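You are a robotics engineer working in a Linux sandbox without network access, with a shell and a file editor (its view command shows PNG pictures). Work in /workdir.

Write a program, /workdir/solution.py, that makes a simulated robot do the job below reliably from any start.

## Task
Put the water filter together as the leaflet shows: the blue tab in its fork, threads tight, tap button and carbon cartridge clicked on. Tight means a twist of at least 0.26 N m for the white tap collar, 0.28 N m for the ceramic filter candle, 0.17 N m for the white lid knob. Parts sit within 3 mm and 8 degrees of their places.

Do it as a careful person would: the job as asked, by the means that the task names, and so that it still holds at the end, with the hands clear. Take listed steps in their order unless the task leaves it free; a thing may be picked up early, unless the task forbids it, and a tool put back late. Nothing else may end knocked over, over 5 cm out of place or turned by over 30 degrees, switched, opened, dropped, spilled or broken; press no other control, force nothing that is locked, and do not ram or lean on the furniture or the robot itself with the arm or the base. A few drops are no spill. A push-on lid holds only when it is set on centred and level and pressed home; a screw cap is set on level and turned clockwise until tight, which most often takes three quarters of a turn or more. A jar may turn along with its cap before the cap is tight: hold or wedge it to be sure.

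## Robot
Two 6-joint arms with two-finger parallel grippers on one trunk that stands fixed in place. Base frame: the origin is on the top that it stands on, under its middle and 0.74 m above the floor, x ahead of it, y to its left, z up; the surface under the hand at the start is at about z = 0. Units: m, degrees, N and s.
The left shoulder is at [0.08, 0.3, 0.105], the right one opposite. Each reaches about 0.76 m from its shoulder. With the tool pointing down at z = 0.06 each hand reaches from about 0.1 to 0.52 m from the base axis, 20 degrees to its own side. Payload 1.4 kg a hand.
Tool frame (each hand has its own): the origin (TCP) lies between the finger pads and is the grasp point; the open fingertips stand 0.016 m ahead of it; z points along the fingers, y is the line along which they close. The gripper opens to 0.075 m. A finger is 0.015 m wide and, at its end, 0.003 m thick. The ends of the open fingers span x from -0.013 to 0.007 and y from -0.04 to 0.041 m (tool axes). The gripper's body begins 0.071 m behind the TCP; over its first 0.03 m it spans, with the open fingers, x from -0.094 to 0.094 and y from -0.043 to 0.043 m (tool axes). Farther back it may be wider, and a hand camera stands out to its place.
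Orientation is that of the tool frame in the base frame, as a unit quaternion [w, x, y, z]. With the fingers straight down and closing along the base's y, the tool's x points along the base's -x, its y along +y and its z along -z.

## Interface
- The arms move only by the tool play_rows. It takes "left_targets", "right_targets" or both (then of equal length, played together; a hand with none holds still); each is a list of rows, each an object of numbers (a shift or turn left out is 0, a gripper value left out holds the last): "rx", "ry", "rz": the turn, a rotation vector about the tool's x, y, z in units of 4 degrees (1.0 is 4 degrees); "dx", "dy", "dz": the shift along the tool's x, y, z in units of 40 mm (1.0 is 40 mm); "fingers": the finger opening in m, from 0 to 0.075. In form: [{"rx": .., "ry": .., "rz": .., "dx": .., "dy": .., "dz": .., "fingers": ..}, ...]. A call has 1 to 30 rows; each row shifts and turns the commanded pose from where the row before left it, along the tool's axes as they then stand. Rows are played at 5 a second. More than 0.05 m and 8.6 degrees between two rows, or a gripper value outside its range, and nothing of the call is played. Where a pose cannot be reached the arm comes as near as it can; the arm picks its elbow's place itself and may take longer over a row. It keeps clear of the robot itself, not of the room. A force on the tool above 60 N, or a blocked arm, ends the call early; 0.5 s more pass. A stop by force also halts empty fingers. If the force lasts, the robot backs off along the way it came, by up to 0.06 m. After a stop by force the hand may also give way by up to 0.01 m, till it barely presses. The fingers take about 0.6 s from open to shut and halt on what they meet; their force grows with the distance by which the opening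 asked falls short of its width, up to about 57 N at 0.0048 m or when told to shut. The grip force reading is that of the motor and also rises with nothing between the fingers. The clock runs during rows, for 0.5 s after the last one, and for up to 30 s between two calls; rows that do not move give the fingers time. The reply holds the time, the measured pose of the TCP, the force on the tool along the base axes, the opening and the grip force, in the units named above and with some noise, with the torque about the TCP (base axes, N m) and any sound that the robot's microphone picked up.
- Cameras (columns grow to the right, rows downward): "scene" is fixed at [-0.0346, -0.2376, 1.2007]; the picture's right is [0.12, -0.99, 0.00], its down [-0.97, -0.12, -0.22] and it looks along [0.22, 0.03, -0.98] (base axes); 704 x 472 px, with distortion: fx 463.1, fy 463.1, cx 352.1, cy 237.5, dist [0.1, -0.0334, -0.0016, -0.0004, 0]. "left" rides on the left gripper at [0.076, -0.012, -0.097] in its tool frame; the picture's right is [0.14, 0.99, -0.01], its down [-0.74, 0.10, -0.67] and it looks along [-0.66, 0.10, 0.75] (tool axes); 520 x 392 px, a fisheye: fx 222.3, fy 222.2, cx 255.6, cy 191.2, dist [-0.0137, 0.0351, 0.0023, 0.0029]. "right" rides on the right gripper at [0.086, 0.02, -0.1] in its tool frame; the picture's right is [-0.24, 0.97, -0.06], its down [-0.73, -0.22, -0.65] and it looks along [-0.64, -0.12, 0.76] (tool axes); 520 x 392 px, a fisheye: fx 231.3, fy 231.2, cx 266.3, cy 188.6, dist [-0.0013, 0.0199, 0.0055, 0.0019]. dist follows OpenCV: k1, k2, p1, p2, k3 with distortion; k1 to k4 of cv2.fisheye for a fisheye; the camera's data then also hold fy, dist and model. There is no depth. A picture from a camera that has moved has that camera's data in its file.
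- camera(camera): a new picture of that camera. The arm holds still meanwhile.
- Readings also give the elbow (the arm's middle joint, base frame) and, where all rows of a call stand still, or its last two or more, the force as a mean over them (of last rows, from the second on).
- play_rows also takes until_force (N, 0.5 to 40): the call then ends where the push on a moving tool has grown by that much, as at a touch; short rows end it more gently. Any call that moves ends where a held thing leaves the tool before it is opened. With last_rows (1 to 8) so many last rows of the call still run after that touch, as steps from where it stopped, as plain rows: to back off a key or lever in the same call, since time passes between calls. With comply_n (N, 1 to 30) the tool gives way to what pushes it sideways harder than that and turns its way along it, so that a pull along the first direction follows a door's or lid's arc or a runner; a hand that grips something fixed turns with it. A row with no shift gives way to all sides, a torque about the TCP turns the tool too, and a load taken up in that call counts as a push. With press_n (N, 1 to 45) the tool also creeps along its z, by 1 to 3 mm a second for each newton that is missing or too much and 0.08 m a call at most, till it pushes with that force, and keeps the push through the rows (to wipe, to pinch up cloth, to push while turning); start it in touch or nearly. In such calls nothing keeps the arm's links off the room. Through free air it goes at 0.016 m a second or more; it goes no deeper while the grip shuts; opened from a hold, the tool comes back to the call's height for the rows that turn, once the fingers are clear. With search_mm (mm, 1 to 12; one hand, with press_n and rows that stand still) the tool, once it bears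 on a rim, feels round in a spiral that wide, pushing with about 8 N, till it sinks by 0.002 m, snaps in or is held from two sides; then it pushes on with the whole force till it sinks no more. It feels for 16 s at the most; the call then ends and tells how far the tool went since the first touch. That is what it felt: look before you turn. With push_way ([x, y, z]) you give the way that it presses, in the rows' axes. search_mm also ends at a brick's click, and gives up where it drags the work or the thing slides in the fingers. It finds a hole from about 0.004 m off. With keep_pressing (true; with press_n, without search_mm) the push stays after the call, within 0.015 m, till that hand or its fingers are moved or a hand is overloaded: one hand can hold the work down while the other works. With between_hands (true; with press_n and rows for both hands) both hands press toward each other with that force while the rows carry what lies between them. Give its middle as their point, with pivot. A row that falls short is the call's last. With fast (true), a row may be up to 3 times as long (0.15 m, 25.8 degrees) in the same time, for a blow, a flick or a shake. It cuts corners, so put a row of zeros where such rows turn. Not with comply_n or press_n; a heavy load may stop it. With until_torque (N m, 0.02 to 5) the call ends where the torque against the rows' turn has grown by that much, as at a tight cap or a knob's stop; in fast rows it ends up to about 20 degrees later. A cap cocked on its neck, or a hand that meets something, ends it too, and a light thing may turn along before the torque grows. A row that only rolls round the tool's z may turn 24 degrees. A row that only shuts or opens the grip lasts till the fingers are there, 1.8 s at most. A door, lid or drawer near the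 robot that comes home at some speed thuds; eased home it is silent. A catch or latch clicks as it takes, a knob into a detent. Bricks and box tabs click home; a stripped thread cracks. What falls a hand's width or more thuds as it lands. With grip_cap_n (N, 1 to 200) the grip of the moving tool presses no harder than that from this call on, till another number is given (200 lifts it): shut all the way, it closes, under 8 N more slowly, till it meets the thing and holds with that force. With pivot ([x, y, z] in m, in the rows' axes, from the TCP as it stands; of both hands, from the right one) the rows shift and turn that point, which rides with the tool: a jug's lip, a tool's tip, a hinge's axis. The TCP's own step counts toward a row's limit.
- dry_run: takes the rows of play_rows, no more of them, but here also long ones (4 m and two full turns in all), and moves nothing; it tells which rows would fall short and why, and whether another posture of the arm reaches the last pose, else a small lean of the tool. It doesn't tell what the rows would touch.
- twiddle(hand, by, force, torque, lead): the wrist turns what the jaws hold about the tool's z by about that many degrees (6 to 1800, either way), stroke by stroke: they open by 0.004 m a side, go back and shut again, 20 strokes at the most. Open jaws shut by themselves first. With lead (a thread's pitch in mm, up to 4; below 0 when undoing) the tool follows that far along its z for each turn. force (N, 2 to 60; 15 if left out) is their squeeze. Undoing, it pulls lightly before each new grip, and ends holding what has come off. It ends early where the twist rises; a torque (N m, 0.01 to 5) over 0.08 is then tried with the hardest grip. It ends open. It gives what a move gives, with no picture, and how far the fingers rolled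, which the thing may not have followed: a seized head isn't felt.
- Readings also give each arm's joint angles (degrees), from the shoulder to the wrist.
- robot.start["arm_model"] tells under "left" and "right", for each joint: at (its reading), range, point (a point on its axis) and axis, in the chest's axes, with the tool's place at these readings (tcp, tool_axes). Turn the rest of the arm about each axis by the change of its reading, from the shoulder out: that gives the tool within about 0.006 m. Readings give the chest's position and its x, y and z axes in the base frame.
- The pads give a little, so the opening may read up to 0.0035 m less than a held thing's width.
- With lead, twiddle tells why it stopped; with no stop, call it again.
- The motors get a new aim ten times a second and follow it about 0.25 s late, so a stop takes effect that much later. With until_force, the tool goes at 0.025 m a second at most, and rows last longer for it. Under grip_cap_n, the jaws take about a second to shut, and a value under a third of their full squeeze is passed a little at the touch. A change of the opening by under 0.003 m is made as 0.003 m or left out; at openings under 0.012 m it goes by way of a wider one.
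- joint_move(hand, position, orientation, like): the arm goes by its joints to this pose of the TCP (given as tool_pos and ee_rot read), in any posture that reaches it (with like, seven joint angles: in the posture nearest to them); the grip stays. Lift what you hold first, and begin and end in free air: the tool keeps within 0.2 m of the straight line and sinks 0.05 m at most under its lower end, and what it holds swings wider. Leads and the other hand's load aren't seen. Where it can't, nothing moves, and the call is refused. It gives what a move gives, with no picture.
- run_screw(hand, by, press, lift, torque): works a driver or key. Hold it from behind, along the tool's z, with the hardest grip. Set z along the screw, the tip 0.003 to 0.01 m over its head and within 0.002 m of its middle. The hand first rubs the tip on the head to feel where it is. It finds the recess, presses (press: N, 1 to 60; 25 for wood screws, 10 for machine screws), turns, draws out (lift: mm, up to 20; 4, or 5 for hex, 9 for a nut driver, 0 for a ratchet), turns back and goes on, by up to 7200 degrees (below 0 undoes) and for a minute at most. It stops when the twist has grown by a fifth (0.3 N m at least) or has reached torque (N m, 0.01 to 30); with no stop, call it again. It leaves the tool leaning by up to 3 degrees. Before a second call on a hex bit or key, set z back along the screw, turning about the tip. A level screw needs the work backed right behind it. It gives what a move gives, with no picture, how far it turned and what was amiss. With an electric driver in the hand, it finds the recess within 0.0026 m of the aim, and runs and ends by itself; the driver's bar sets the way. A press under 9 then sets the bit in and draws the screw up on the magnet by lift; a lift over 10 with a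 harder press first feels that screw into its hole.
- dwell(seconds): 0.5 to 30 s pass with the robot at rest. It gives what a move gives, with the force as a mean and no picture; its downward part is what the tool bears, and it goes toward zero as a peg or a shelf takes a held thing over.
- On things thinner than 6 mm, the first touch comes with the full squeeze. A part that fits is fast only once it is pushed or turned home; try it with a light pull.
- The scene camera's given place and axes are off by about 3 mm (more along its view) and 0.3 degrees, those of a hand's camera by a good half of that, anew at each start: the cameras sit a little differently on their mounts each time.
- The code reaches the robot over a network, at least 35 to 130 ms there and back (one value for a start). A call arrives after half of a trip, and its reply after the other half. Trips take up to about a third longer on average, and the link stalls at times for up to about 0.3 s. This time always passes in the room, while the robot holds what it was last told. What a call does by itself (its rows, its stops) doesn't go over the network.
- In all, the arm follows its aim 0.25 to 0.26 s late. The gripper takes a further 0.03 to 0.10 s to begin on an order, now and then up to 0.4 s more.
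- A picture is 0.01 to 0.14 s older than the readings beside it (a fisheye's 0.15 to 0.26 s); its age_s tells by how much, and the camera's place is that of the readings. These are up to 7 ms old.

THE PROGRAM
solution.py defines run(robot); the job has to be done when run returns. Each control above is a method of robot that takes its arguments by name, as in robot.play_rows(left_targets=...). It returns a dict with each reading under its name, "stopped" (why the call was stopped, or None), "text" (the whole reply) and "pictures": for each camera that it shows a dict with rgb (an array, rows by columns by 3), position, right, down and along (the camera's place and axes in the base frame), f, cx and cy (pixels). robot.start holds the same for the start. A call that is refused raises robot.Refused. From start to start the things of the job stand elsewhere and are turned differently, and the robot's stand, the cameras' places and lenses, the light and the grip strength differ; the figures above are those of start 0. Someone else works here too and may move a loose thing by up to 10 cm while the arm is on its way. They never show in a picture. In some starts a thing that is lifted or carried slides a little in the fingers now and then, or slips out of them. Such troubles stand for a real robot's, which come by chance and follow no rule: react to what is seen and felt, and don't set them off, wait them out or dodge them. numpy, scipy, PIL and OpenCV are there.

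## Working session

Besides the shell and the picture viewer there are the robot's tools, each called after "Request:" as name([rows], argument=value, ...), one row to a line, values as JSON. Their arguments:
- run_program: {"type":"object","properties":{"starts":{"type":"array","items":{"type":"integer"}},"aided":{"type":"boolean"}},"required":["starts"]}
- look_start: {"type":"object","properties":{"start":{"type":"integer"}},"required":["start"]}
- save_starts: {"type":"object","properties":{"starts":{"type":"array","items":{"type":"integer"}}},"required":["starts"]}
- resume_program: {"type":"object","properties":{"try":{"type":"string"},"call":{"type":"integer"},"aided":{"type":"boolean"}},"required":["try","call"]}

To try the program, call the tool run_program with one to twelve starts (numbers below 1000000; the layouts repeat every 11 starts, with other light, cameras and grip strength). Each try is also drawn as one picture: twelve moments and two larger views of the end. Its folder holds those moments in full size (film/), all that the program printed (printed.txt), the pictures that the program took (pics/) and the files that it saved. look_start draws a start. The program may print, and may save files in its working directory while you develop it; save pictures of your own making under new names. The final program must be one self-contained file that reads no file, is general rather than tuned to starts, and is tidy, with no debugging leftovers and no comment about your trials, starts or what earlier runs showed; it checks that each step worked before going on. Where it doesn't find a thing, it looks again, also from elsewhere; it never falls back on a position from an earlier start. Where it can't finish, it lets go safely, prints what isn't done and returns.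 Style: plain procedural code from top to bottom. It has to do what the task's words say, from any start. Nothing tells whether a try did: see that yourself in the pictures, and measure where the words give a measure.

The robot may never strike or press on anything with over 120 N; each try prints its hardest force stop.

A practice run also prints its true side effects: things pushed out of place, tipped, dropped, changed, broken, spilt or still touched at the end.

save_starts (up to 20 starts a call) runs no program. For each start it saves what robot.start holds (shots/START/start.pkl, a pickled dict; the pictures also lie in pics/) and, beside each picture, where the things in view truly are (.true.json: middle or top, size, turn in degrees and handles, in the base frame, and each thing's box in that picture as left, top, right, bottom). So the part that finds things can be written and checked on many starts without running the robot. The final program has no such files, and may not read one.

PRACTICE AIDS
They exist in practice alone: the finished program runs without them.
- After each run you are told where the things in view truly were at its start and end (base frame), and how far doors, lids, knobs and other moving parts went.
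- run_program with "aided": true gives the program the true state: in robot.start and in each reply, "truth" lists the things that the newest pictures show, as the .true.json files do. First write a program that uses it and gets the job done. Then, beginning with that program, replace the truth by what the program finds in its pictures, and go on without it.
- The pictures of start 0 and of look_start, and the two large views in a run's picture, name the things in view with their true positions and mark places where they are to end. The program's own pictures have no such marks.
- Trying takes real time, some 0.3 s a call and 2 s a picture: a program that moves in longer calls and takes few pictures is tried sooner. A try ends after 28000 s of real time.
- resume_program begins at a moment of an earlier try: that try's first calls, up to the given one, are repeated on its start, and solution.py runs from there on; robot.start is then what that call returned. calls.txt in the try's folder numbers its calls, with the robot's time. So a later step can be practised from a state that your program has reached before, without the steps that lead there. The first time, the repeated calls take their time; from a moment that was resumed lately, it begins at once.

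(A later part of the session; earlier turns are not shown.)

```bash
cd /workdir; cat src/d_shapes.py src/e_arm.py src/f_motion.py
```

```text
# ---------------------------------------------------------------- the parts and the gripper

TAP_Y = -124.1
STUDS = [(45.1 * np.cos(a), 45.1 * np.sin(a)) for a in np.radians([60, 180, 300])]
TAP = [lathe([(5.4, 88.5, 1), (10.4, 88.5, 1), (10.4, 71.8, 0.5), (14.8, 71.8, 1), (14.8, 38.1, 1), (4.5, 38.1, 0),
              (4.5, 22, 0.5), (0, 22, 0), (0, 50, 0), (5.4, 50, 0)], 0, TAP_Y)]
SHAPES = {
    "base": [lathe([(0, 44.5, 0), (28.1, 44.5, 0.5), (28.1, 51.1, 1), (32.4, 51.1, 0.5), (32.4, 44.5, 1), (84.5, 44.5, 0),
                    (88.5, 0, 1), (0, 0, 0)]),
             lathe([(82, 119.6, 0), (83.8, 119.6, 0), (83.8, 44.5, 0), (82, 44.5, 0)], clear=True),
             box((-9, 9), (-111, -83), (44, 62), 0), box((83.4, 103), (-16.4, 16.4), (102.3, 117.1)),
             box((89.6, 103), (11.8, 16.4), (117.1, 127)), box((89.6, 103), (-16.4, -11.8), (117.1, 127))] + TAP,
    "spindle": [lathe([(0, 60.2, 0), (3.6, 60.2, 1), (4.8, 58.6, 0.5), (4.8, 38, 0.5), (9.3, 38, 1), (9.3, 35.5, 0.5),
                       (4.8, 35.5, 0), (4.8, 1, 1), (0, 0, 0)])],
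    "seal": [lathe([(10.8, 4.6, 1), (14.9, 4.6, 1), (14.9, 0, 1), (10.8, 0, 1)])],
    "collar": [lathe([(5.2, 20.3, 1), (15.8, 20.3, 1), (15.8, 0, 1), (10.8, 0, 0), (10.8, 16, 0), (5.2, 16, 0)])],
    "button": [lathe([(0, 18, 0), (7, 17, 0), (13.4, 14.6, 1), (13.4, 0, 1), (5, 0, 1), (5, 9, 0), (0, 9, 0)])],
    "mineral": [lathe([(0, 39.3, 0), (11, 39.3, 0), (12.4, 38, 1), (12.4, 30.6, 0.5), (27.3, 30.6, 1), (27.3, 26.2, 1),
                       (27.3, 4.9, 1), (27.3, 0, 1), (0, 0, 0)])],
    "carbon": [lathe([(0, 29.6, 0), (24.5, 29.6, 0), (26.8, 28.4, 1), (26.8, 4.9, 1), (27.2, 0, 1), (0, 0, 0)])],
    "deck": [lathe([(0, 44.1, 0), (8.5, 44.1, 1), (8.5, 19.8, 1), (77.8, 19.8, 0), (79.9, 17.7, 0.7), (79.9, 12.6, 0.3),
                    (87, 12.4, 0.3), (87, 7.2, 1), (80, 7.2, 0), (80, 0, 0), (0, 0, 0)]),
             box((86, 110.8), (-10.3, 10.3), (8.2, 11.8))] + [post(x, y, 5, 38.1, 19.8) for x, y in STUDS],
    "washer": [lathe([(5.9, 4.5, 1), (16.8, 4.5, 1), (16.8, 0, 1), (5.9, 0, 1)])],
    "candle": [lathe([(0, 92.8, 0), (12.7, 92.8, 0), (14.2, 91.3, 1), (14.2, 78.2, 1), (18.8, 71.6, 0), (18.8, 15.7, 1),
                      (18.9, 0, 1), (5.3, 0, 1), (5.3, 14, 0), (0, 14, 0)])],
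    "sleeve": [lathe([(20.2, 69, 1), (22.9, 69, 1), (22.9, 62.3, 1), (22.9, 6, 1), (22.9, 0, 1), (20.2, 0, 0)])],
    "tank": [lathe([(81.7, 116, 0), (83.8, 116, 0), (83.8, 0, 0), (81.7, 0, 0)], clear=True)],
    "lid": [lathe([(0, 46.8, 0), (2, 46.8, 1), (3, 45.8, 0), (3, 35.3, 1), (11.4, 35.3, 1), (11.4, 20.5, 1),
                   (87, 12.2, 1), (87, 7, 1), (80, 7, 0), (80, 0, 0), (0, 0, 0)])],
    "knob": [lathe([(0, 28.7, 0), (12.8, 28.7, 0.3), (17, 25.4, 1), (17, 17.5, 0.5), (14.3, 15.3, 0.5), (11.5, 15.3, 0),
                    (11.5, 0, 1), (3.3, 0, 1), (3.3, 12, 0), (0, 12, 0)])],
}
# The angles by which a loose part may lean when at rest; the first is the usual one.
LEANS = {"spindle": (0, 82.6), "candle": (90, 0), "sleeve": (0, 90), "knob": (0, 73, 90, 180),
         "collar": (0, 90, 180), "button": (0, 90, 180), "mineral": (0, 90), "carbon": (0, 90), "seal": (0, 90), "washer": (0, 90)}
FINGER_RIDGE = np.array([(-45.5, 1.7, -31.2), (-4.9, -0.5, 13.2), (6.5, 0.0, 15.4), (7.0, 2.2, 14.8),
                         (7.0, 7.15, -12.4), (7.0, 21.2, -46.0)])


def resting(kind, place, turn, angle):
    """The pose of a part that rests on the place, turned and leaning by these angles."""
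    body = SHAPES[kind][0]
    leaning = spin("y", angle) @ shift(z=-body["high"][2] / 2)
    return shift(*place) @ spin("z", turn) @ grow(cell.size) @ shift(z=-apply(leaning, body["points"])[:, 2].min()) @ leaning


def place_of(kind, pose):
    """The place on which a part with this pose rests."""
    body = SHAPES[kind][0]
    return np.r_[apply(pose, body["high"] * UP / 2)[:2], apply(pose, body["points"])[:, 2].min()]


def turned_round(kind, pose):
    place = place_of(kind, pose)
    return shift(*place) @ spin("z", 180) @ shift(*-place) @ pose


def gripper_shape(opening):
    tip = [(-7, 0.3, 16.5), (8, 0.3, 16.5), (-7, 3, 16.5), (8, 3, 16.5),
           (-31, 0.3, -12), (8, 0.3, -12), (-31, 8.5, -12), (8, 8.5, -12)]
    root = tip[4:] + [(-58, 0.5, -38), (-95, 1, -50), (-95, 25, -50), (8, 25, -50),
                      (-95, 1, -72), (8, 1, -72), (-95, 25, -72), (8, 25, -72)]
    fingers = [hull([(x, side * (y + opening / 2), z) for x, y, z in corners], 0)
               for side in (1, -1) for corners in (tip, root)]
    return fingers + [box((-96, 13), (-52, 52), (-97, -62), 0), box((-76, -12), (-33, 33), (-200, -97), 0)]


def gripper_balls(opening, camera):
    """Balls (x, y, z, radius) that outline the hand."""
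    balls = []
    for z in (15, 10, 4, -3, -11, -20, -29, -39, -50, -62):
        back, thick = np.interp(z, (-50, -39, 0, 15), (-94, -53, -18, -5)), np.interp(z, (-50, -12, 15), (25, 7, 3))
        for x in np.linspace(back, 7, int((7 - back) / (6 - z / 7)) + 2):
            balls += [(x, side * (opening / 2 + y), z, 0) for side in (1, -1) for y in (0, thick)[x not in (back, 7):]]
    balls += [(x, y, -80, 19) for x in (-79, -54, -29, -4) for y in (-35, -12, 12, 35)]
    balls += [(-44, 0, z, 33) for z in (-115, -140, -165)]
    return np.array(balls + [(x, camera[1], -105, 10) for x in (15, 35, 55)] + [(*camera + (7, 0, -8), 24)])


def finger_edges(opening):
    points, ways = [], []
    for side in (1, -1):
        ridge = (FINGER_RIDGE + (0, opening / 2, 0)) * (1, side, 1)
        for a, b in zip(ridge, ridge[1:]):
            count = int(norm(b - a) / 3 + 0.6)
            points += [a + (b - a) * (k + 0.5) / count for k in range(count)]
            ways += [(b - a) / norm(b - a)] * count
    return np.array(points), np.array(ways), np.ones(len(points))


# ---------------------------------------------------------------- the arms and their errors
# The readings come from the motors, so the hands truly stand off them. A Kalman filter learns that
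# from every fit of a thing. Its state, cell.errors, holds a block for each arm and some for the things.

DOWN = np.diag([-1.0, 1.0, -1.0, 1.0])
WRIST = shift(-44, 0, -166.3)
LOW = np.array([-148.0, -88, 28, -88, 2, -118])  # the elbow is kept short of stretched
HIGH = np.array([173.0, 118, 175, 88, 178, 118])
PLAY_DOUBT = [0.6, 0.6, 0.6, 0.2, 0.2, 0.2]
ARM_DOUBT = ([1, 1.5, 1.5, 2.5, 2, 2]  # joint zeros
             + [0.5, 0.5, 0.7]  # sag of the three pitch joints
             + [12, 12, 8, 0.7, 1.5, 0.3]  # the arm's foot
             + [1.5, 1.5, 1.5, 0.4, 0.4, 0.4]  # the tool on the wrist
             + PLAY_DOUBT)  # play, anew in each picture
# x, y and turn of the loose thing in view and of the filter's base; how a thing's size and lean seem in one picture
THING, BASE, LOOKS = (slice(2 * len(ARM_DOUBT) + k, 2 * len(ARM_DOUBT) + k + 3) for k in (0, 3, 6))
TABLE, SIZE = LOOKS.stop, LOOKS.stop + 1  # the table's height, and all things' size in percent


def links(arm, joints):
    """The poses of the upper arm, the forearm, the wrist and the tool."""
    q = np.moveaxis(joints, -1, 0)
    upper = arm.foot @ spin("z", -arm.side * q[0]) @ shift(20, 0, 105) @ spin("y", q[1])
    fore = upper @ shift(z=264) @ spin("y", q[2] - 90)
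    wrist = fore @ shift(245, 0, 60) @ spin("y", q[3] - 90)
    hand = wrist @ shift(z=-74) @ spin("x", arm.side * (q[4] - 90)) @ spin("z", arm.side * q[5])
    return upper, fore, wrist, hand @ DOWN @ inv(WRIST)


def joints_of(arm, tool):
    """The joint angles that give this tool pose, or each of a stack; a stretched elbow where it is too far."""
    wrist = inv(arm.foot) @ tool @ WRIST @ DOWN
    heading = bearing(wrist[..., :3, 3])
    wrist = spin("z", -heading) @ wrist
    swing = np.degrees(np.arcsin(np.clip(-wrist[..., 1, 2], -1, 1)))
    pitch = np.arctan2(wrist[..., 0, 2], wrist[..., 2, 2])
    roll = bearing((spin("x", -swing) @ spin("y", -np.degrees(pitch)) @ wrist)[..., :3, 0])
    out, up = wrist[..., 0, 3] - 20 + 74 * np.sin(pitch), wrist[..., 2, 3] - 105 + 74 * np.cos(pitch)
    fore = np.hypot(245, 60)
    cosine = (out ** 2 + up ** 2 - 264 ** 2 - fore ** 2) / (2 * 264 * fore)
    bend = np.arccos(np.clip(cosine, -1, 1))
    shoulder = np.degrees(np.arctan2(out, up) - np.arctan2(fore * np.sin(bend), 264 + fore * np.cos(bend)))
    elbow = np.degrees(bend + np.arctan2(60, 245))
    return np.stack([-arm.side * heading, shoulder, elbow, np.degrees(pitch) + 180 - shoulder - elbow,
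                     90 + arm.side * swing, arm.side * roll], -1)


def joint_margin(joints):
    return np.minimum(joints - LOW, HIGH - joints).min(-1)


def joint_errors(errors, joints):
    sag = np.zeros(joints.shape)
    sag[..., 1:4] = errors[6:9] * np.sin(np.radians(np.cumsum(joints[..., 1:4], -1)))
    return errors[:6] + sag


def true_tool(arm, joints=None, errors=None):
    """Where the tool truly is at these joint readings (the present ones if none are given)."""
    joints = arm.joints if joints is None else joints
    errors = (cell.errors if errors is None else errors)[arm.block]
    tool = links(arm, joints + joint_errors(errors, joints))[3]
    return arm.foot @ nudge(errors[9:15]) @ inv(arm.foot) @ tool @ nudge(errors[15:21] + errors[21:27])


def joints_for(arm, tool):
    """The joint readings at which the tool truly has this pose."""
    errors = cell.errors[arm.block]
    joints = joints_of(arm, arm.foot @ inv(arm.foot @ nudge(errors[9:15])) @ tool
                       @ inv(nudge(errors[15:21] + errors[21:27])))
    return joints - joint_errors(errors, joints - joint_errors(errors, joints))


def forget(part, doubts):
    """Starts this part of the filter's state anew, at zero."""
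    cell.errors[part] = cell.doubt[part, :] = cell.doubt[:, part] = 0
    cell.doubt[part, part] = np.diag(np.square(doubts))


def loosen(part, doubts):
    cell.doubt[part, part] += np.diag(np.square(doubts))


def note(reply):
    """Takes over the readings of a reply."""
    cell.reply = reply
    cell.heard += str(reply.get("heard", ""))
    for arm in cell.arms:
        arm.read = shift(*np.array(reply[arm.name + "_tool_pos"]) * 1000)
        arm.read[:3, :3] = Rotation.from_quat(np.roll(reply[arm.name + "_ee_rot"], -1)).as_matrix()
        arm.joints = joints_of(arm, arm.read)
        arm.opening = reply[arm.name + "_opening"] * 1000
        arm.force = np.array(reply.get(arm.name + "_mean force", reply[arm.name + "_contact_force"]))
        arm.torque = np.array(reply[arm.name + "_wrist_torque"])


def set_up(robot):
    """The arms, their cameras' true places on the hands, and the filter."""
    count = len(ARM_DOUBT)
    cell.robot, cell.heard, cell.count, cell.built, cell.covered = robot, "", 0, SHAPES["base"], 0
    cell.things, cell.mistaken, cell.fitted = [], [], []
    cell.toppled = set()  # the kinds of which a part may not rest as it did; the scene camera cannot make those out
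    cell.base = cell.watched = cell.size = cell.loose = None  # loose: a part that rests on the filter, not yet checked
    cell.first_view, cell.last_seen = None, np.zeros(3)
    cell.arms = [SimpleNamespace(name=name, side=side, foot=shift(60, 300 * side), load=None, calibrated=False,
                                 strain=0.0, shunned=[], block=slice(i * count, (i + 1) * count))
                 for i, (name, side) in enumerate((("left", 1), ("right", -1)))]
    cell.errors = np.zeros(SIZE + 1)
    cell.doubt = np.diag(np.square(ARM_DOUBT * 2 + [0] * 9 + [5, 2.0]))
    note(robot.start)
    for arm in cell.arms:
        view = prepare(robot.start["pictures"][arm.name])
        fingers = match(view, finger_edges(arm.opening), arm.read, np.eye(6, 3) * 1.5)
        arm.bracket = inv(arm.read) @ view.pose
        arm.mount = inv(fingers.pose) @ view.pose if fingers.score > 0.5 else arm.bracket
        slopes = slopes_of(lambda errors: true_tool(arm, errors=errors)[:3, 3], cell.errors)
        gain = cell.doubt @ slopes.T @ inv(slopes @ cell.doubt @ slopes.T + 4.0 ** 2 * np.eye(3))
        cell.doubt -= gain @ slopes @ cell.doubt


# ---------------------------------------------------------------- keeping clear and moving

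ROW_UNITS = {"dx": 40, "dy": 40, "dz": 40, "rx": 4, "ry": 4, "rz": 4}
ROOM = 22.0  # more clearance than this counts no further
UPPER_ARM, FOREARM = [box((-35, 35), (-40, 40), (-30, 300), 0)], [box((-35, 275), (-40, 40), (-30, 100), 0)]
WRIST_LINK = [box((-40, 35), (-35, 35), (-110, 0), 0)]
ARM_BALLS = [np.array([(x, 0, 60, 33) for x in (90, 130, 170, 210, 245)]), np.array([(0, 0, -40, 33)])]
STAND = [post(0, 0, 54, 50, -10), dict(box((-24, 24), (-24, 24), (0, 700)), clear=True)] + [
    dict(body, guarded=True) for y in (300, -300)
    for body in (post(64, y, 61, 112, -10), post(60, y, 46, 160), box((22, 102), (y - 106, y + 106), (-10, 57)))]


def arm_shape(arm, joints=None):
    joints = arm.joints if joints is None else joints
    parts = [placed(shape, pose) for shape, pose in zip((UPPER_ARM, FOREARM, WRIST_LINK), links(arm, joints))]
    camera = box(*(arm.mount[:3, 3, None] + ((-65, 25), (-18, 18), (-25, 12))), 0)
    load = placed(arm.load.shape, arm.load.hold) if arm.load else []
    return sum(parts, placed(gripper_shape(arm.opening) + [camera] + load, true_tool(arm, joints)))


def other(arm):
    return cell.arms[arm.side > 0]


def standing():
    return [thing for thing in cell.things if not any(thing is arm.load for arm in cell.arms)]


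def lose(thing):
    """Strikes off a part that has fallen, or is not as it seemed. Gives its kind."""
    for arm in cell.arms:
        arm.load = None if arm.load is thing else arm.load
    cell.things = [it for it in cell.things if it is not thing]
    cell.toppled |= {thing.kind} & set(LEANS)
    return thing.kind


def obstacles(without=None):
    """Everything on the table as one shape."""
    return sum((placed(thing.shape, thing.pose) for thing in standing() if thing is not without), STAND + cell.clutter)


def clearance(arm, joints, opening, around, carried=None):
    """For each set of joint angles, how near the arm and the points it carries come to the shape around."""
    tools = true_tool(arm, joints)
    groups = [(tools, gripper_balls(opening, arm.mount[:3, 3])), *zip(links(arm, joints)[1:3], ARM_BALLS)]
    if carried is not None:
        groups.append((tools, np.c_[carried, np.zeros(len(carried))]))
    points = np.concatenate([apply(poses, balls[:, :3]) for poses, balls in groups], 1)
    radii = np.concatenate([balls[:, 3] for _, balls in groups])
    over_table = points[..., 2] - cell.errors[TABLE] + 10 * (radii == 0)
    return np.minimum((np.minimum(distances(around, points), over_table) - radii).min(1), ROOM)


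def skin(shape):
    """Points that outline a shape for keeping it clear of others."""
    spacing = max(8.0, shape[0]["high"][0] / 4)
    points = np.concatenate([outline(shape, np.array(eye), spacing / 1e4)[0] for eye in ((1e4, 0, 0), (0, 1e4, 0))])
    return points[np.unique(np.round(points / spacing * 1.5), axis=0, return_index=True)[1]]


def row(offset=(0.0,), fingers=None):
    """The row for this shift and turn; with fingers, also for that opening."""
    values = {key: float(value / unit) for key, unit, value in zip(ROW_UNITS, ROW_UNITS.values(), offset)}
    return values if fingers is None else dict(values, fingers=float(np.clip(fingers, 0, 75)) / 1000)


def play(arm, rows, **options):
    """Plays the rows. Tells whether a force or torque ended them early."""
    arm.strain = 0.0
    for first in range(0, len(rows), 30):
        try:
            note(cell.robot.play_rows(**{arm.name + "_targets": rows[first:first + 30]}, **options))
        except cell.robot.Refused as refusal:
            raise Trouble(f"a move was refused ({refusal})")
        cell.last_seen = true_tool(arm)[:3, 3] * (1, 1, 0.5) if arm.load else cell.last_seen
        if arm.load and "left the tool" in str(cell.reply["stopped"]):
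            raise Lost(f"the {lose(arm.load)} slipped out of the fingers")
        if cell.reply["stopped"]:
            return True
    return False


def rows_through(arm, joints, brisk=False, pace=1.0):
    """Rows from the tool's reading through the poses of these joint readings; brisk ones skip some."""
    if joint_margin(joints).min() < -1:
        raise Trouble(f"the {arm.name} arm does not reach there")

    def length(a, b):
        step = offset_of(inv(a) @ b)
        return max(norm(step[:3]) / 47, norm(step[3:]) / 8.3) / pace

    poses, here, rows = links(arm, joints)[3], links(arm, arm.joints + arm.strain)[3], []
    for i, pose in enumerate(poses):
        if brisk and i + 1 < len(poses) and length(here, poses[i + 1]) < 1:
            continue
        step, count = offset_of(inv(here) @ pose), int(length(here, pose)) + 1
        for k in range(count):
            rows.append(row(offset_of(inv(nudge(step * k / count)) @ nudge(step * (k + 1) / count))))
        here = pose
    return rows


def line(start, goal, stride):
    """Poses on the straight way to goal, at most stride apart."""
    step = offset_of(inv(start) @ goal)
    count = int(max(norm(step[:3]) / stride, norm(step[3:]) / min(stride / 2, 6))) + 1
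    return np.array([start @ nudge(step * k / count) for k in range(1, count + 1)])


def move(arm, goal, stride=15.0, rest=1, **options):
    """Moves the tool straight to goal, then rests for so many rows."""
    rows = rows_through(arm, joints_for(arm, line(true_tool(arm), goal, stride)))
    return play(arm, rows + [row()] * rest, **options)


def settle(arm, goal, within=0.5):
    """Moves to goal and corrects what the soft joints fell short by."""
    for _ in range(3):
        error = offset_of(inv(true_tool(arm)) @ goal)
        if norm(error[:3]) < within and norm(error[3:]) < 1:
            return
        move(arm, goal)


def rise(arm, height):
    """Straight up by this height, or as far as the arm gets. A hand that has pressed needs a second go."""
    goal = shift(z=height) @ true_tool(arm)
    for _ in range(2):
        joints = joints_for(arm, line(true_tool(arm), goal, 15.0))
        joints = joints[np.cumprod(joint_margin(joints) > 0.5) > 0]
        if len(joints) and goal[2, 3] - true_tool(arm)[2, 3] > min(5, height / 2):
            play(arm, rows_through(arm, joints))


def hop(arm, goal):
    """Goes to a near goal from above. All joints come in the same way each time, so their friction and play repeat."""
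    up, over, down = joints_for(arm, np.array([shift(z=9) @ true_tool(arm), shift(z=9) @ goal, goal]))
    swung = np.clip([up, over + (0.8, 0, 0, 0, 2, 1.5), over, down], LOW, HIGH)
    play(arm, rows_through(arm, swung[[0, 1, 1, 2, 3, 3]]))


def easing(arm):
    """Rows that end a push."""
    return rows_through(arm, np.array([arm.joints] * 3)) if np.any(arm.strain) else []


def set_fingers(arm, opening, rows=4, **options):
    play(arm, easing(arm) + [row(fingers=opening)] * rows, **options)


def way_to(arm, goal, opening):
    """Joint readings along a free way to the goal's, by way of up to two points above its ends.
    The way comes in two halves; the second is for fingers with this opening."""
    around = obstacles() + arm_shape(other(arm))
    carried = apply(arm.load.hold, skin(arm.load.shape)) if arm.load else None
    ends = np.array([arm.joints, goal])
    openings, end_points = (arm.opening, opening), true_tool(arm, ends)[:, :3, 3]
    end_gaps = np.concatenate([clearance(arm, ends[[k]], openings[k], around, carried) for k in (0, 1)])

    def leg(a, b, stride=4):
        return np.linspace(a, b, int(np.abs(b - a) @ (1, 1, 0.7, 0.5, 0.4, 0.3) / stride) + 2)[1:]

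    def spare(a, b):
        joints = leg(a, b)
        away = norm(true_tool(arm, joints)[:, None, :3, 3] - end_points)
        wanted, half = np.minimum((end_gaps - 2 + 0.15 * away).min(1), ROOM - 2), away.argmin(1)
        return min((clearance(arm, joints[half == k], openings[k], around, carried) - wanted[half == k]).min() for k in set(half))

    rng, near = np.random.default_rng(0), [[end] for end in ends]
    tried = {}
    for scatter in (0, 0.4, 0.7, 1.0, 1.3, 1.3):
        for end, points in zip(ends, near):
            raised = end + scatter * rng.normal((0, -22, -8, 0, 0, 0), (8, 14, 18, 18, 8, 20), (6, 6))
            points += [q for q in np.clip(raised, LOW + 3, HIGH - 3) if scatter and spare(end, q) > 0]
        pairs = [(i, j) for i in range(len(near[0])) for j in range(len(near[1])) if (i, j) not in tried]
        pairs.sort(key=lambda p: norm(np.diff([ends[0], near[0][p[0]], near[1][p[1]], ends[1]], axis=0)).sum())
        for i, j in pairs[:14]:
            tried[i, j] = spare(near[0][i], near[1][j])
            if tried[i, j] > 0:
                corners = [ends[0], near[0][i], near[1][j], ends[1]]
                way = np.concatenate([leg(a, b, 1) for a, b in zip(corners, corners[1:])])
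                return np.split(way, [max(norm(true_tool(arm, way)[:, None, :3, 3] - end_points).argmin(1).argmax(), 1)])
    raise Trouble(f"no free way for the {arm.name} arm")


def travel(arm, goal, opening=None):
    """Takes the tool through free air to the goal pose; an empty hand takes on this opening half way."""
    joints = joints_for(arm, goal)
    if joint_margin(joints) < 0:
        raise Trouble(f"the {arm.name} arm does not reach there")
    halves = way_to(arm, joints, arm.opening if opening is None else opening)
    rows = rows_through(arm, np.concatenate(halves), brisk=True)
    if opening is not None:
        rows.insert(len(rows_through(arm, halves[0], brisk=True)) - 1, row(fingers=opening))
    stopped = play(arm, rows + [row()] * 2)
    if stopped or norm(true_tool(arm)[:3, 3] - goal[:3, 3]) > 20:
        raise Trouble(f"the {arm.name} arm was stopped on its way")


def barred(arm, goal):
    """Asks the robot whether its own body bars the straight way to the goal, and bears that in mind."""
    joints = joints_for(arm, line(true_tool(arm), goal, 15.0))
    answer = cell.robot.dry_run(**{arm.name + "_targets": rows_through(arm, joints)})["text"]
    short = max(map(float, re.findall(r"short by ([0-9.]+) m", answer)), default=0.0) > 0.0
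    arm.shunned += [(joints[-1], 7, np.inf)] * short
    return short


def tool_at(point, heading, tilt):
    """The tool pose at a point, with level jaws; the fingers lean from straight down toward the heading."""
    return shift(*point) @ spin("z", heading) @ spin("y", -tilt) @ DOWN


def park(arm):
    """Takes the arm high and to its own side."""
    goal = arm.foot @ spin("z", 55 * arm.side) @ tool_at((290, 0, 260), 0, 40)
    if norm(true_tool(arm)[:3, 3] - goal[:3, 3]) > 30:
        travel(arm, goal)
```

```bash
cd /workdir; cat src/g_look.py src/i_search.py; cat exp/tour.py; cat dev/det.py
```

```text
# ---------------------------------------------------------------- looking with a hand's camera

LEAST, GOOD = 0.3, 0.5  # the agreement of a thing's edges at which it counts as seen, and as well seen


def snap(arm):
    """A view from the hand's camera, placed where the filter expects it."""
    view = prepare(cell.robot.camera(camera=arm.name)["pictures"][arm.name])
    view.arm, view.joints = arm, joints_of(arm, view.pose @ inv(arm.bracket))
    forget(slice(arm.block.stop - 6, arm.block.stop), PLAY_DOUBT)
    view.pose = true_tool(arm, view.joints) @ arm.mount
    return view


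def screen_for(view, thing):
    """What may hide the thing from the view: the hands, their loads and the other things."""
    arm, tool = view.arm, view.pose @ inv(view.arm.mount)
    screen = placed(gripper_shape(arm.opening), tool) + arm_shape(other(arm))
    if arm.load and arm.load is not thing:
        screen += placed(arm.load.shape, tool @ arm.load.hold)
    return sum((placed(it.shape, it.pose) for it in standing() if it is not thing and norm((it.pose - tool)[:3, 3]) < 400), screen)


def watch(thing, doubt):
    """Makes a loose thing the one in view, its place known only to within doubt."""
    cell.watched = thing
    forget(THING, [doubt, doubt, doubt * (1.0 if lies(thing.pose) else 0.6)])


def corrected(thing, change):
    """The thing's pose after this change of the filter's state."""
    x, y, turn = change[BASE] if thing is cell.base else change[THING] * (thing is cell.watched)
    place = thing.pose[:3, 3]
    return (shift(*place + (x, y, change[TABLE])) @ spin("z", turn) @ shift(*-place) @ thing.pose
            @ grow(1 + change[SIZE] / 100))


def coloured(view, kind, pose, screen):
    """Whether the seal shows red at this pose, or a washer black; their edges alone are easily mistaken."""
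    if kind not in ("seal", "washer"):
        return True
    points = apply(pose, circle(12.8, 4.6, 24))
    seen = ~hidden(screen, points, view.pose[:3, 3])
    red, green, blue = sample(view.rgb, to_pixels(view, apply(inv(view.pose), points))[None])[0].T
    return (seen & (red > 1.4 * np.maximum(green, blue) if kind == "seal" else green < 0.4)).sum() > 0.7 * seen.sum()


def best_fit(view, thing, pose, spreads):
    """Fits the thing with wider and wider spreads, till one fits well. Gives the fit and its spread's number."""
    screen, best, most = screen_for(view, thing) + placed(thing.cover, pose), (None, None), 0.0
    for number, spread in enumerate(spreads):
        found = fit(view, thing.face, pose, spread, screen)
        merit = found.score - 0.007 * found.values @ found.values - 0.07 * number
        if found.score > LEAST + 0.05 * number and merit > max(most, LEAST - 0.1):
            best, most = ((found, number), merit) if coloured(view, thing.kind, found.pose, screen) else (best, most)
        if most > GOOD - 0.04:
            break
    return best


def locate(view, thing):
    """Fits a thing that rests on the table, and lets the filter learn from it. Gives the fit, or None."""
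    forget(LOOKS, np.array([20, 30, 30]) / thing.face[0]["high"][0])
    arm, before = view.arm, cell.errors.copy()

    def seen(camera, where):
        return grow(1 / size_of(where)) @ inv(camera) @ where

    def expected(errors):
        size, *leans = errors[LOOKS]
        where = corrected(thing, errors - before) @ nudge([0, 0, 0, *leans, 0]) @ grow(1 + size / 100)
        return seen(true_tool(arm, view.joints, errors) @ arm.mount, where)

    back, place = inv(expected(before)), BASE if thing is cell.base else THING
    slopes = slopes_of(lambda errors: offset_of(back @ expected(errors)), before)
    slacks = [np.array([1, 1, 0.5]) * slack for slack in ((0, 4, 14) if thing is cell.base else (0, 14))]
    spreads = [np.linalg.cholesky(slopes @ cell.doubt @ slopes.T + slopes[:, place] * slack ** 2 @ slopes[:, place].T)
               for slack in slacks]
    found, number = best_fit(view, thing, thing.pose, spreads)
    if not found:
        return None
    loosen(place, slacks[number])
    gain = cell.doubt @ slopes.T @ inv(spreads[number].T)
    measured = offset_of(back @ seen(view.pose, found.pose))
    for _ in range(3):
        missing = measured - offset_of(back @ expected(cell.errors))
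        cell.errors = cell.errors + gain @ np.linalg.solve(spreads[number], missing)
    cell.doubt = cell.doubt - gain @ (np.eye(6) - found.doubt) @ gain.T
    view.pose = true_tool(arm, view.joints) @ arm.mount
    change = cell.errors - before
    growth = grow(1 + change[SIZE] / 100)
    cell.size *= growth[0, 0]
    for it in cell.things:
        it.pose, it.hold, it.grasped = corrected(it, change), it.hold @ growth, it.grasped @ growth
    return found


def see_base(arm):
    """Takes a picture and finds the filter in it. Gives the view."""
    view = snap(arm)
    if not locate(view, cell.base):
        raise Lost("the filter's base is not where it was seen")
    return view


def check_hold(view):
    """Fits the hand's load and notes how it sits in the fingers; it may have slid since it was grasped."""
    arm, thing = view.arm, view.arm.load
    tool = view.pose @ inv(arm.mount)
    axes, grip = thing.grasped[:3, :3].T / size_of(thing.grasped), apply(inv(thing.grasped), (0, 0, 6))
    ray = grip - apply(inv(thing.grasped), arm.mount[:3, 3])
    seeming = np.r_[ray * 0.25 / thing.face[0]["high"][0], 0, 0, 0]
    spreads = []
    for slide in (1.0, 3.5):
        turns = axes * (1.0, 2.5 * slide, 1.0)
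        spreads.append(np.c_[np.block([[axes * (1.2 * slide, 0.6, 1.2 * slide), np.cross(grip, np.radians(turns.T)).T],
                                       [np.zeros((3, 3)), turns]]), seeming])
    spec = PARTS[thing.kind]
    squash = np.diag([1, np.clip(arm.opening / (spec.width * cell.size - 0.5), 0.5, 1) ** spec.flat, 1, 1])  # rubber gives
    found, number = best_fit(view, thing, tool @ squash @ thing.grasped, spreads)
    if found:
        thing.hold = thing.grasped @ nudge(spreads[number][:, :6] @ found.values[:6])
        thing.grasped = thing.hold if number else thing.grasped
    return found


def new_thing(kind, pose):
    """shape: all its bodies; face: those that it is recognised by; cover: those that only hide the face;
    hold: its pose in the tool's axes while held."""
    cell.count += 1
    return SimpleNamespace(number=cell.count, kind=kind, shape=SHAPES[kind], face=SHAPES[kind], cover=[], pose=pose,
                           hold=np.eye(4), grasped=np.eye(4), stopovers=0, fast=False)


def calibrate(arm):
    """Looks at the base from several sides, so that the filter knows the arm's errors there."""
    park(other(arm))
    for swing, tilt, back, side in ((0, 35, 50, 0), (30, 20, 70, 50), (-35, 45, 40, -50), (0, 50, 130, 0), (0, 25, 20, 0)):
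        middle = cell.base.pose[:3, 3]
        heading = bearing(middle - arm.foot[:3, 3]) + swing * arm.side
        back += max(norm(middle - arm.foot[:3, 3]) - 520, 0)
        point = apply(shift(*middle) @ spin("z", heading), (-back, side * arm.side, 185))
        goals = np.array([tool_at(point, heading, tilt + more) for more in (0, 10, 20, 30)])
        good = merits(arm, goals, (0,), arm.opening, obstacles()) > 12
        if good.any():
            travel(arm, goals[good][0])
            see_base(arm)
    arm.calibrated = True


# ---------------------------------------------------------------- searching for a part that has gone astray

def grounded(places):
    """The places at the height where a thing would come to rest: on the table or on a wide part."""
    heights = np.full(places.shape[:-1], cell.errors[TABLE])
    for body in sum((placed(thing.shape, thing.pose) for thing in standing()), []):
        if "corners" in body and body["high"][0] > 60 and not body["clear"]:
            size, top = size_of(body["pose"]), body["corners"][:body["corners"][:, 0].argmax() + 1]
            radii = norm(places[..., :2] - body["pose"][:2, 3]) / size
            level = body["pose"][2, 3] + size * np.interp(np.maximum(radii, 35), top[:, 0], top[:, 1])
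            heights = np.where(radii < 82, np.maximum(heights, level), heights)
    return places * (1, 1, 0) + heights[..., None] * UP


def novelty(view):
    """For each pixel of a scene view, how much it speaks for a stray part: most where something new shows,
    less where the first view was hidden, little where this one is."""
    first = cell.first_view
    small = sum((placed(thing.shape, thing.pose) for thing in standing() if thing.shape[0]["high"][0] < 60), [])
    vacated = ndimage.binary_dilation(view.valid > first.valid, iterations=3)
    comparable = (view.unhidden & first.unhidden > 0) & (view.valid == first.valid) & ~vacated
    new = changed(view) & comparable & ~silhouette(view, placed(cell.built[:1] + cell.built[2:], cell.base.pose))
    cases = [silhouette(view, small), new & ndimage.binary_dilation(view.busy, iterations=2), view.busy & vacated & (view.valid > 0),
             new | view.busy | (view.valid == 0)]
    return np.select(cases, np.float32([0, 1, 0.6, 0.1]))


def likely_places(view, signs):
    """The places where a stray part may be; first those with the most signs of it, and near the last part seen."""
    places = grounded(MAP[::2, ::2].reshape(-1, 3))
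    pixels = to_pixels(view, apply(inv(view.pose), places + 6 * UP)).reshape(-1, len(MAP[0, ::2]), 2)
    chance = sample(ndimage.gaussian_filter(signs, 4), pixels).ravel()
    able = (chance > 0.05) & (distances(STAND + cell.clutter[1:], places + 6 * UP) > 5) & (places[:, 0] > 0)
    merit = np.where(able, 900 * np.minimum(chance, 0.4 + 0.3 * chance) - norm(places - cell.last_seen), -np.inf)
    found = []
    while merit.max() > -np.inf and len(found) < 70:
        found.append(places[merit.argmax()])
        merit[norm(places - found[-1]) < 40] = -np.inf
    return np.array(found)


def look_at(place):
    """A view of the place from the hand that gets a good one, or None."""
    tools = np.concatenate([tool_at(place, TURNS[::2], tilt) @ shift(z=-back) for tilt in (-20, 0, 20, 40) for back in (70, 130, 220)])
    around, found = obstacles(), []
    for arm in cell.arms:
        cameras = (tools @ arm.mount)[:, :3, 3]
        merit = merits(arm, tools, (0,), 75, around) - 0.04 * norm((cameras - place) * (2, 2, 1)) - 100 * bool(arm.load)
        merit -= 8 * sum(hidden(around, cameras, place + corner, 999) for corner in circle(12, 10, 3))
        found.append((merit.max(), arm, tools[merit.argmax()]))
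    merit, arm, tool = max(found, key=lambda each: each[0])
    with suppress(Trouble):
        if merit > -10:
            park(other(arm))
            travel(arm, tool, 75)
            return snap(arm)


def examine(view, thing, place, doubt):
    """The best fit of the thing near the place, whichever way it rests there; or None.
    A fit counts less if it lies far off or is mostly hidden."""
    screen, fits = screen_for(view, thing), []
    for angle in LEANS.get(thing.kind, (0,)):
        turnable = angle % 180 or thing.kind == "deck"
        for turn in range(0, 360, 20 if turnable else 360):
            pose = resting(thing.kind, place, turn, angle)
            slopes = slopes_of(lambda v: offset_of(inv(pose) @ resting(thing.kind, place + (*v[:2], 0), turn + v[2], angle)), np.zeros(3))
            found = fit(view, thing.shape, pose, slopes * (doubt, doubt, 7 if turnable else 0.01), screen)
            showing, whole = (len(visible_edges(view, thing.shape, found.pose, before)[0]) for before in (screen, []))
            found.score = found.score * min(2 * showing / whole, 1) - 0.007 * found.values @ found.values
            fits += [found] if coloured(view, thing.kind, found.pose, screen) else []
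    return max(fits, key=lambda found: found.score, default=None)


def search(kind, scene):
    """Looks for a part of this kind with the hands' cameras, at the places that the scene view leaves in doubt."""
    thing, signs, most = new_thing(kind, None), novelty(scene), LEAST + 0.08
    places = likely_places(scene, signs)

    def merit(found):
        if not (found and apart(kind, found.pose)):
            return 0
        return found.score + 0.2 * sample(signs, to_pixels(scene, apply(inv(scene.pose) @ found.pose, skin(thing.shape)))[None]).mean()

    for _ in range(12):
        if most > GOOD or not len(places):
            break
        view, near = look_at(places[0]), norm(places - places[0]) < 75
        for place in places[near] if view else ():
            if most < GOOD and merit(found := examine(view, thing, place, 11)) > most - 0.05:
                place = grounded(place_of(kind, found.pose))
                if merit(found := (nearer := look_at(place)) and examine(nearer, thing, place, 5)) > most:
                    thing.pose, most = found.pose, merit(found)
        places = places[~near]
    cell.things += [thing] * (thing.pose is not None)
def experiment(robot):
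    set_up(robot);D=dict(start=dict(robot.start),shots=[])
    def shoot(name):
        r=robot.camera(camera=name)
        D['shots'].append(dict(name=name,pic=r['pictures'][name],reply={k:v for k,v in cell.reply.items() if k not in('pictures','truth')},truth=r.get('truth')))
    cell.clutter = [box((-100, 900), (-1200, 1200), (-10, 130)), box((600, 900), (-1200, 1200), (0, 400))]
    for arm in cell.arms: rise(arm, 50)
    for arm in cell.arms: travel(arm, arm.foot @ spin("z", 105 * arm.side) @ tool_at((270, 0, 250), 0, 40))
    shoot('scene')
    for arm in cell.arms:
        for i,heading in enumerate(range(-80,110,26)):
            travel(arm, arm.foot @ spin("z", heading * arm.side) @ tool_at(((240,400)[i%2], 0, 325), 0, 42) @ spin('z',100*arm.side),0)
            shoot(arm.name)
        travel(arm, arm.foot @ spin("z", 105 * arm.side) @ tool_at((270, 0, 250), 0, 40))
    pickle.dump(D,open('tour.pkl','wb'))
# scene detector on the saved starts: scores of true and false candidates
exec(open('/workdir/dev/scn.py').read())
def all_truth(n):
    T=json.load(open(f'/workdir/shots/{n}/pics/000_scene.true.json'))['things'];s,out=truths(T);z0=out[0][1][2,3]
    C=pickle.load(open(f'/workdir/dev/cells/cell{n%11}.pkl','rb'))
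    for t in C['things']:
        if sum(k==t.kind for k,q in out)<MARKS[t.kind][0] and all(norm(place_of(k,q)[:2]-place_of(t.kind,t.pose)[:2])>25 for k,q in out if k==t.kind):
            out.append((t.kind,shift(z=z0)@t.pose))
    return s,out
def shot(n):
    S=pickle.load(open(f'/workdir/shots/{n}/start.pkl','rb'));set_up(SimpleNamespace(start=S));return overview(prepare(S['pictures']['scene']))
if __name__=='__main__':
  for n in map(int,sys.argv[1:]):
    v=shot(n);s,T=all_truth(n);cell.size=s;R=[]
    for kind in MARKS:
        mine=[q for k,q in T if k==kind]
        for sc,col,pose in candidates(v,kind):
            p=place_of(kind,pose);d,k,q=min(((norm(p[:2]-place_of(k,q)[:2]),k,q) for k,q in T),key=lambda x:x[0])
            vis=v.valid[silhouette(v,placed(SHAPES[kind],pose))].mean()
            R.append(dict(n=n,kind=kind,score=sc,colour=float(col),pose=pose,true=k==kind and d<16,near=k if d<40 else '',vis=vis))
        for q in mine:
            if not any(r['true'] and r['kind']==kind and norm(place_of(kind,r['pose'])[:2]-place_of(kind,q)[:2])<16 for r in R):
                R.append(dict(n=n,kind=kind,score=-1,colour=-1,pose=q,true=True,near='',vis=v.valid[silhouette(v,placed(SHAPES[kind],q))].mean()))
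        for r in R:
            if r['kind']==kind and r['true']: cover(v,placed(SHAPES[kind],r['pose']))
    pickle.dump(R,open(f'/tmp/det{n}.pkl','wb'))
```

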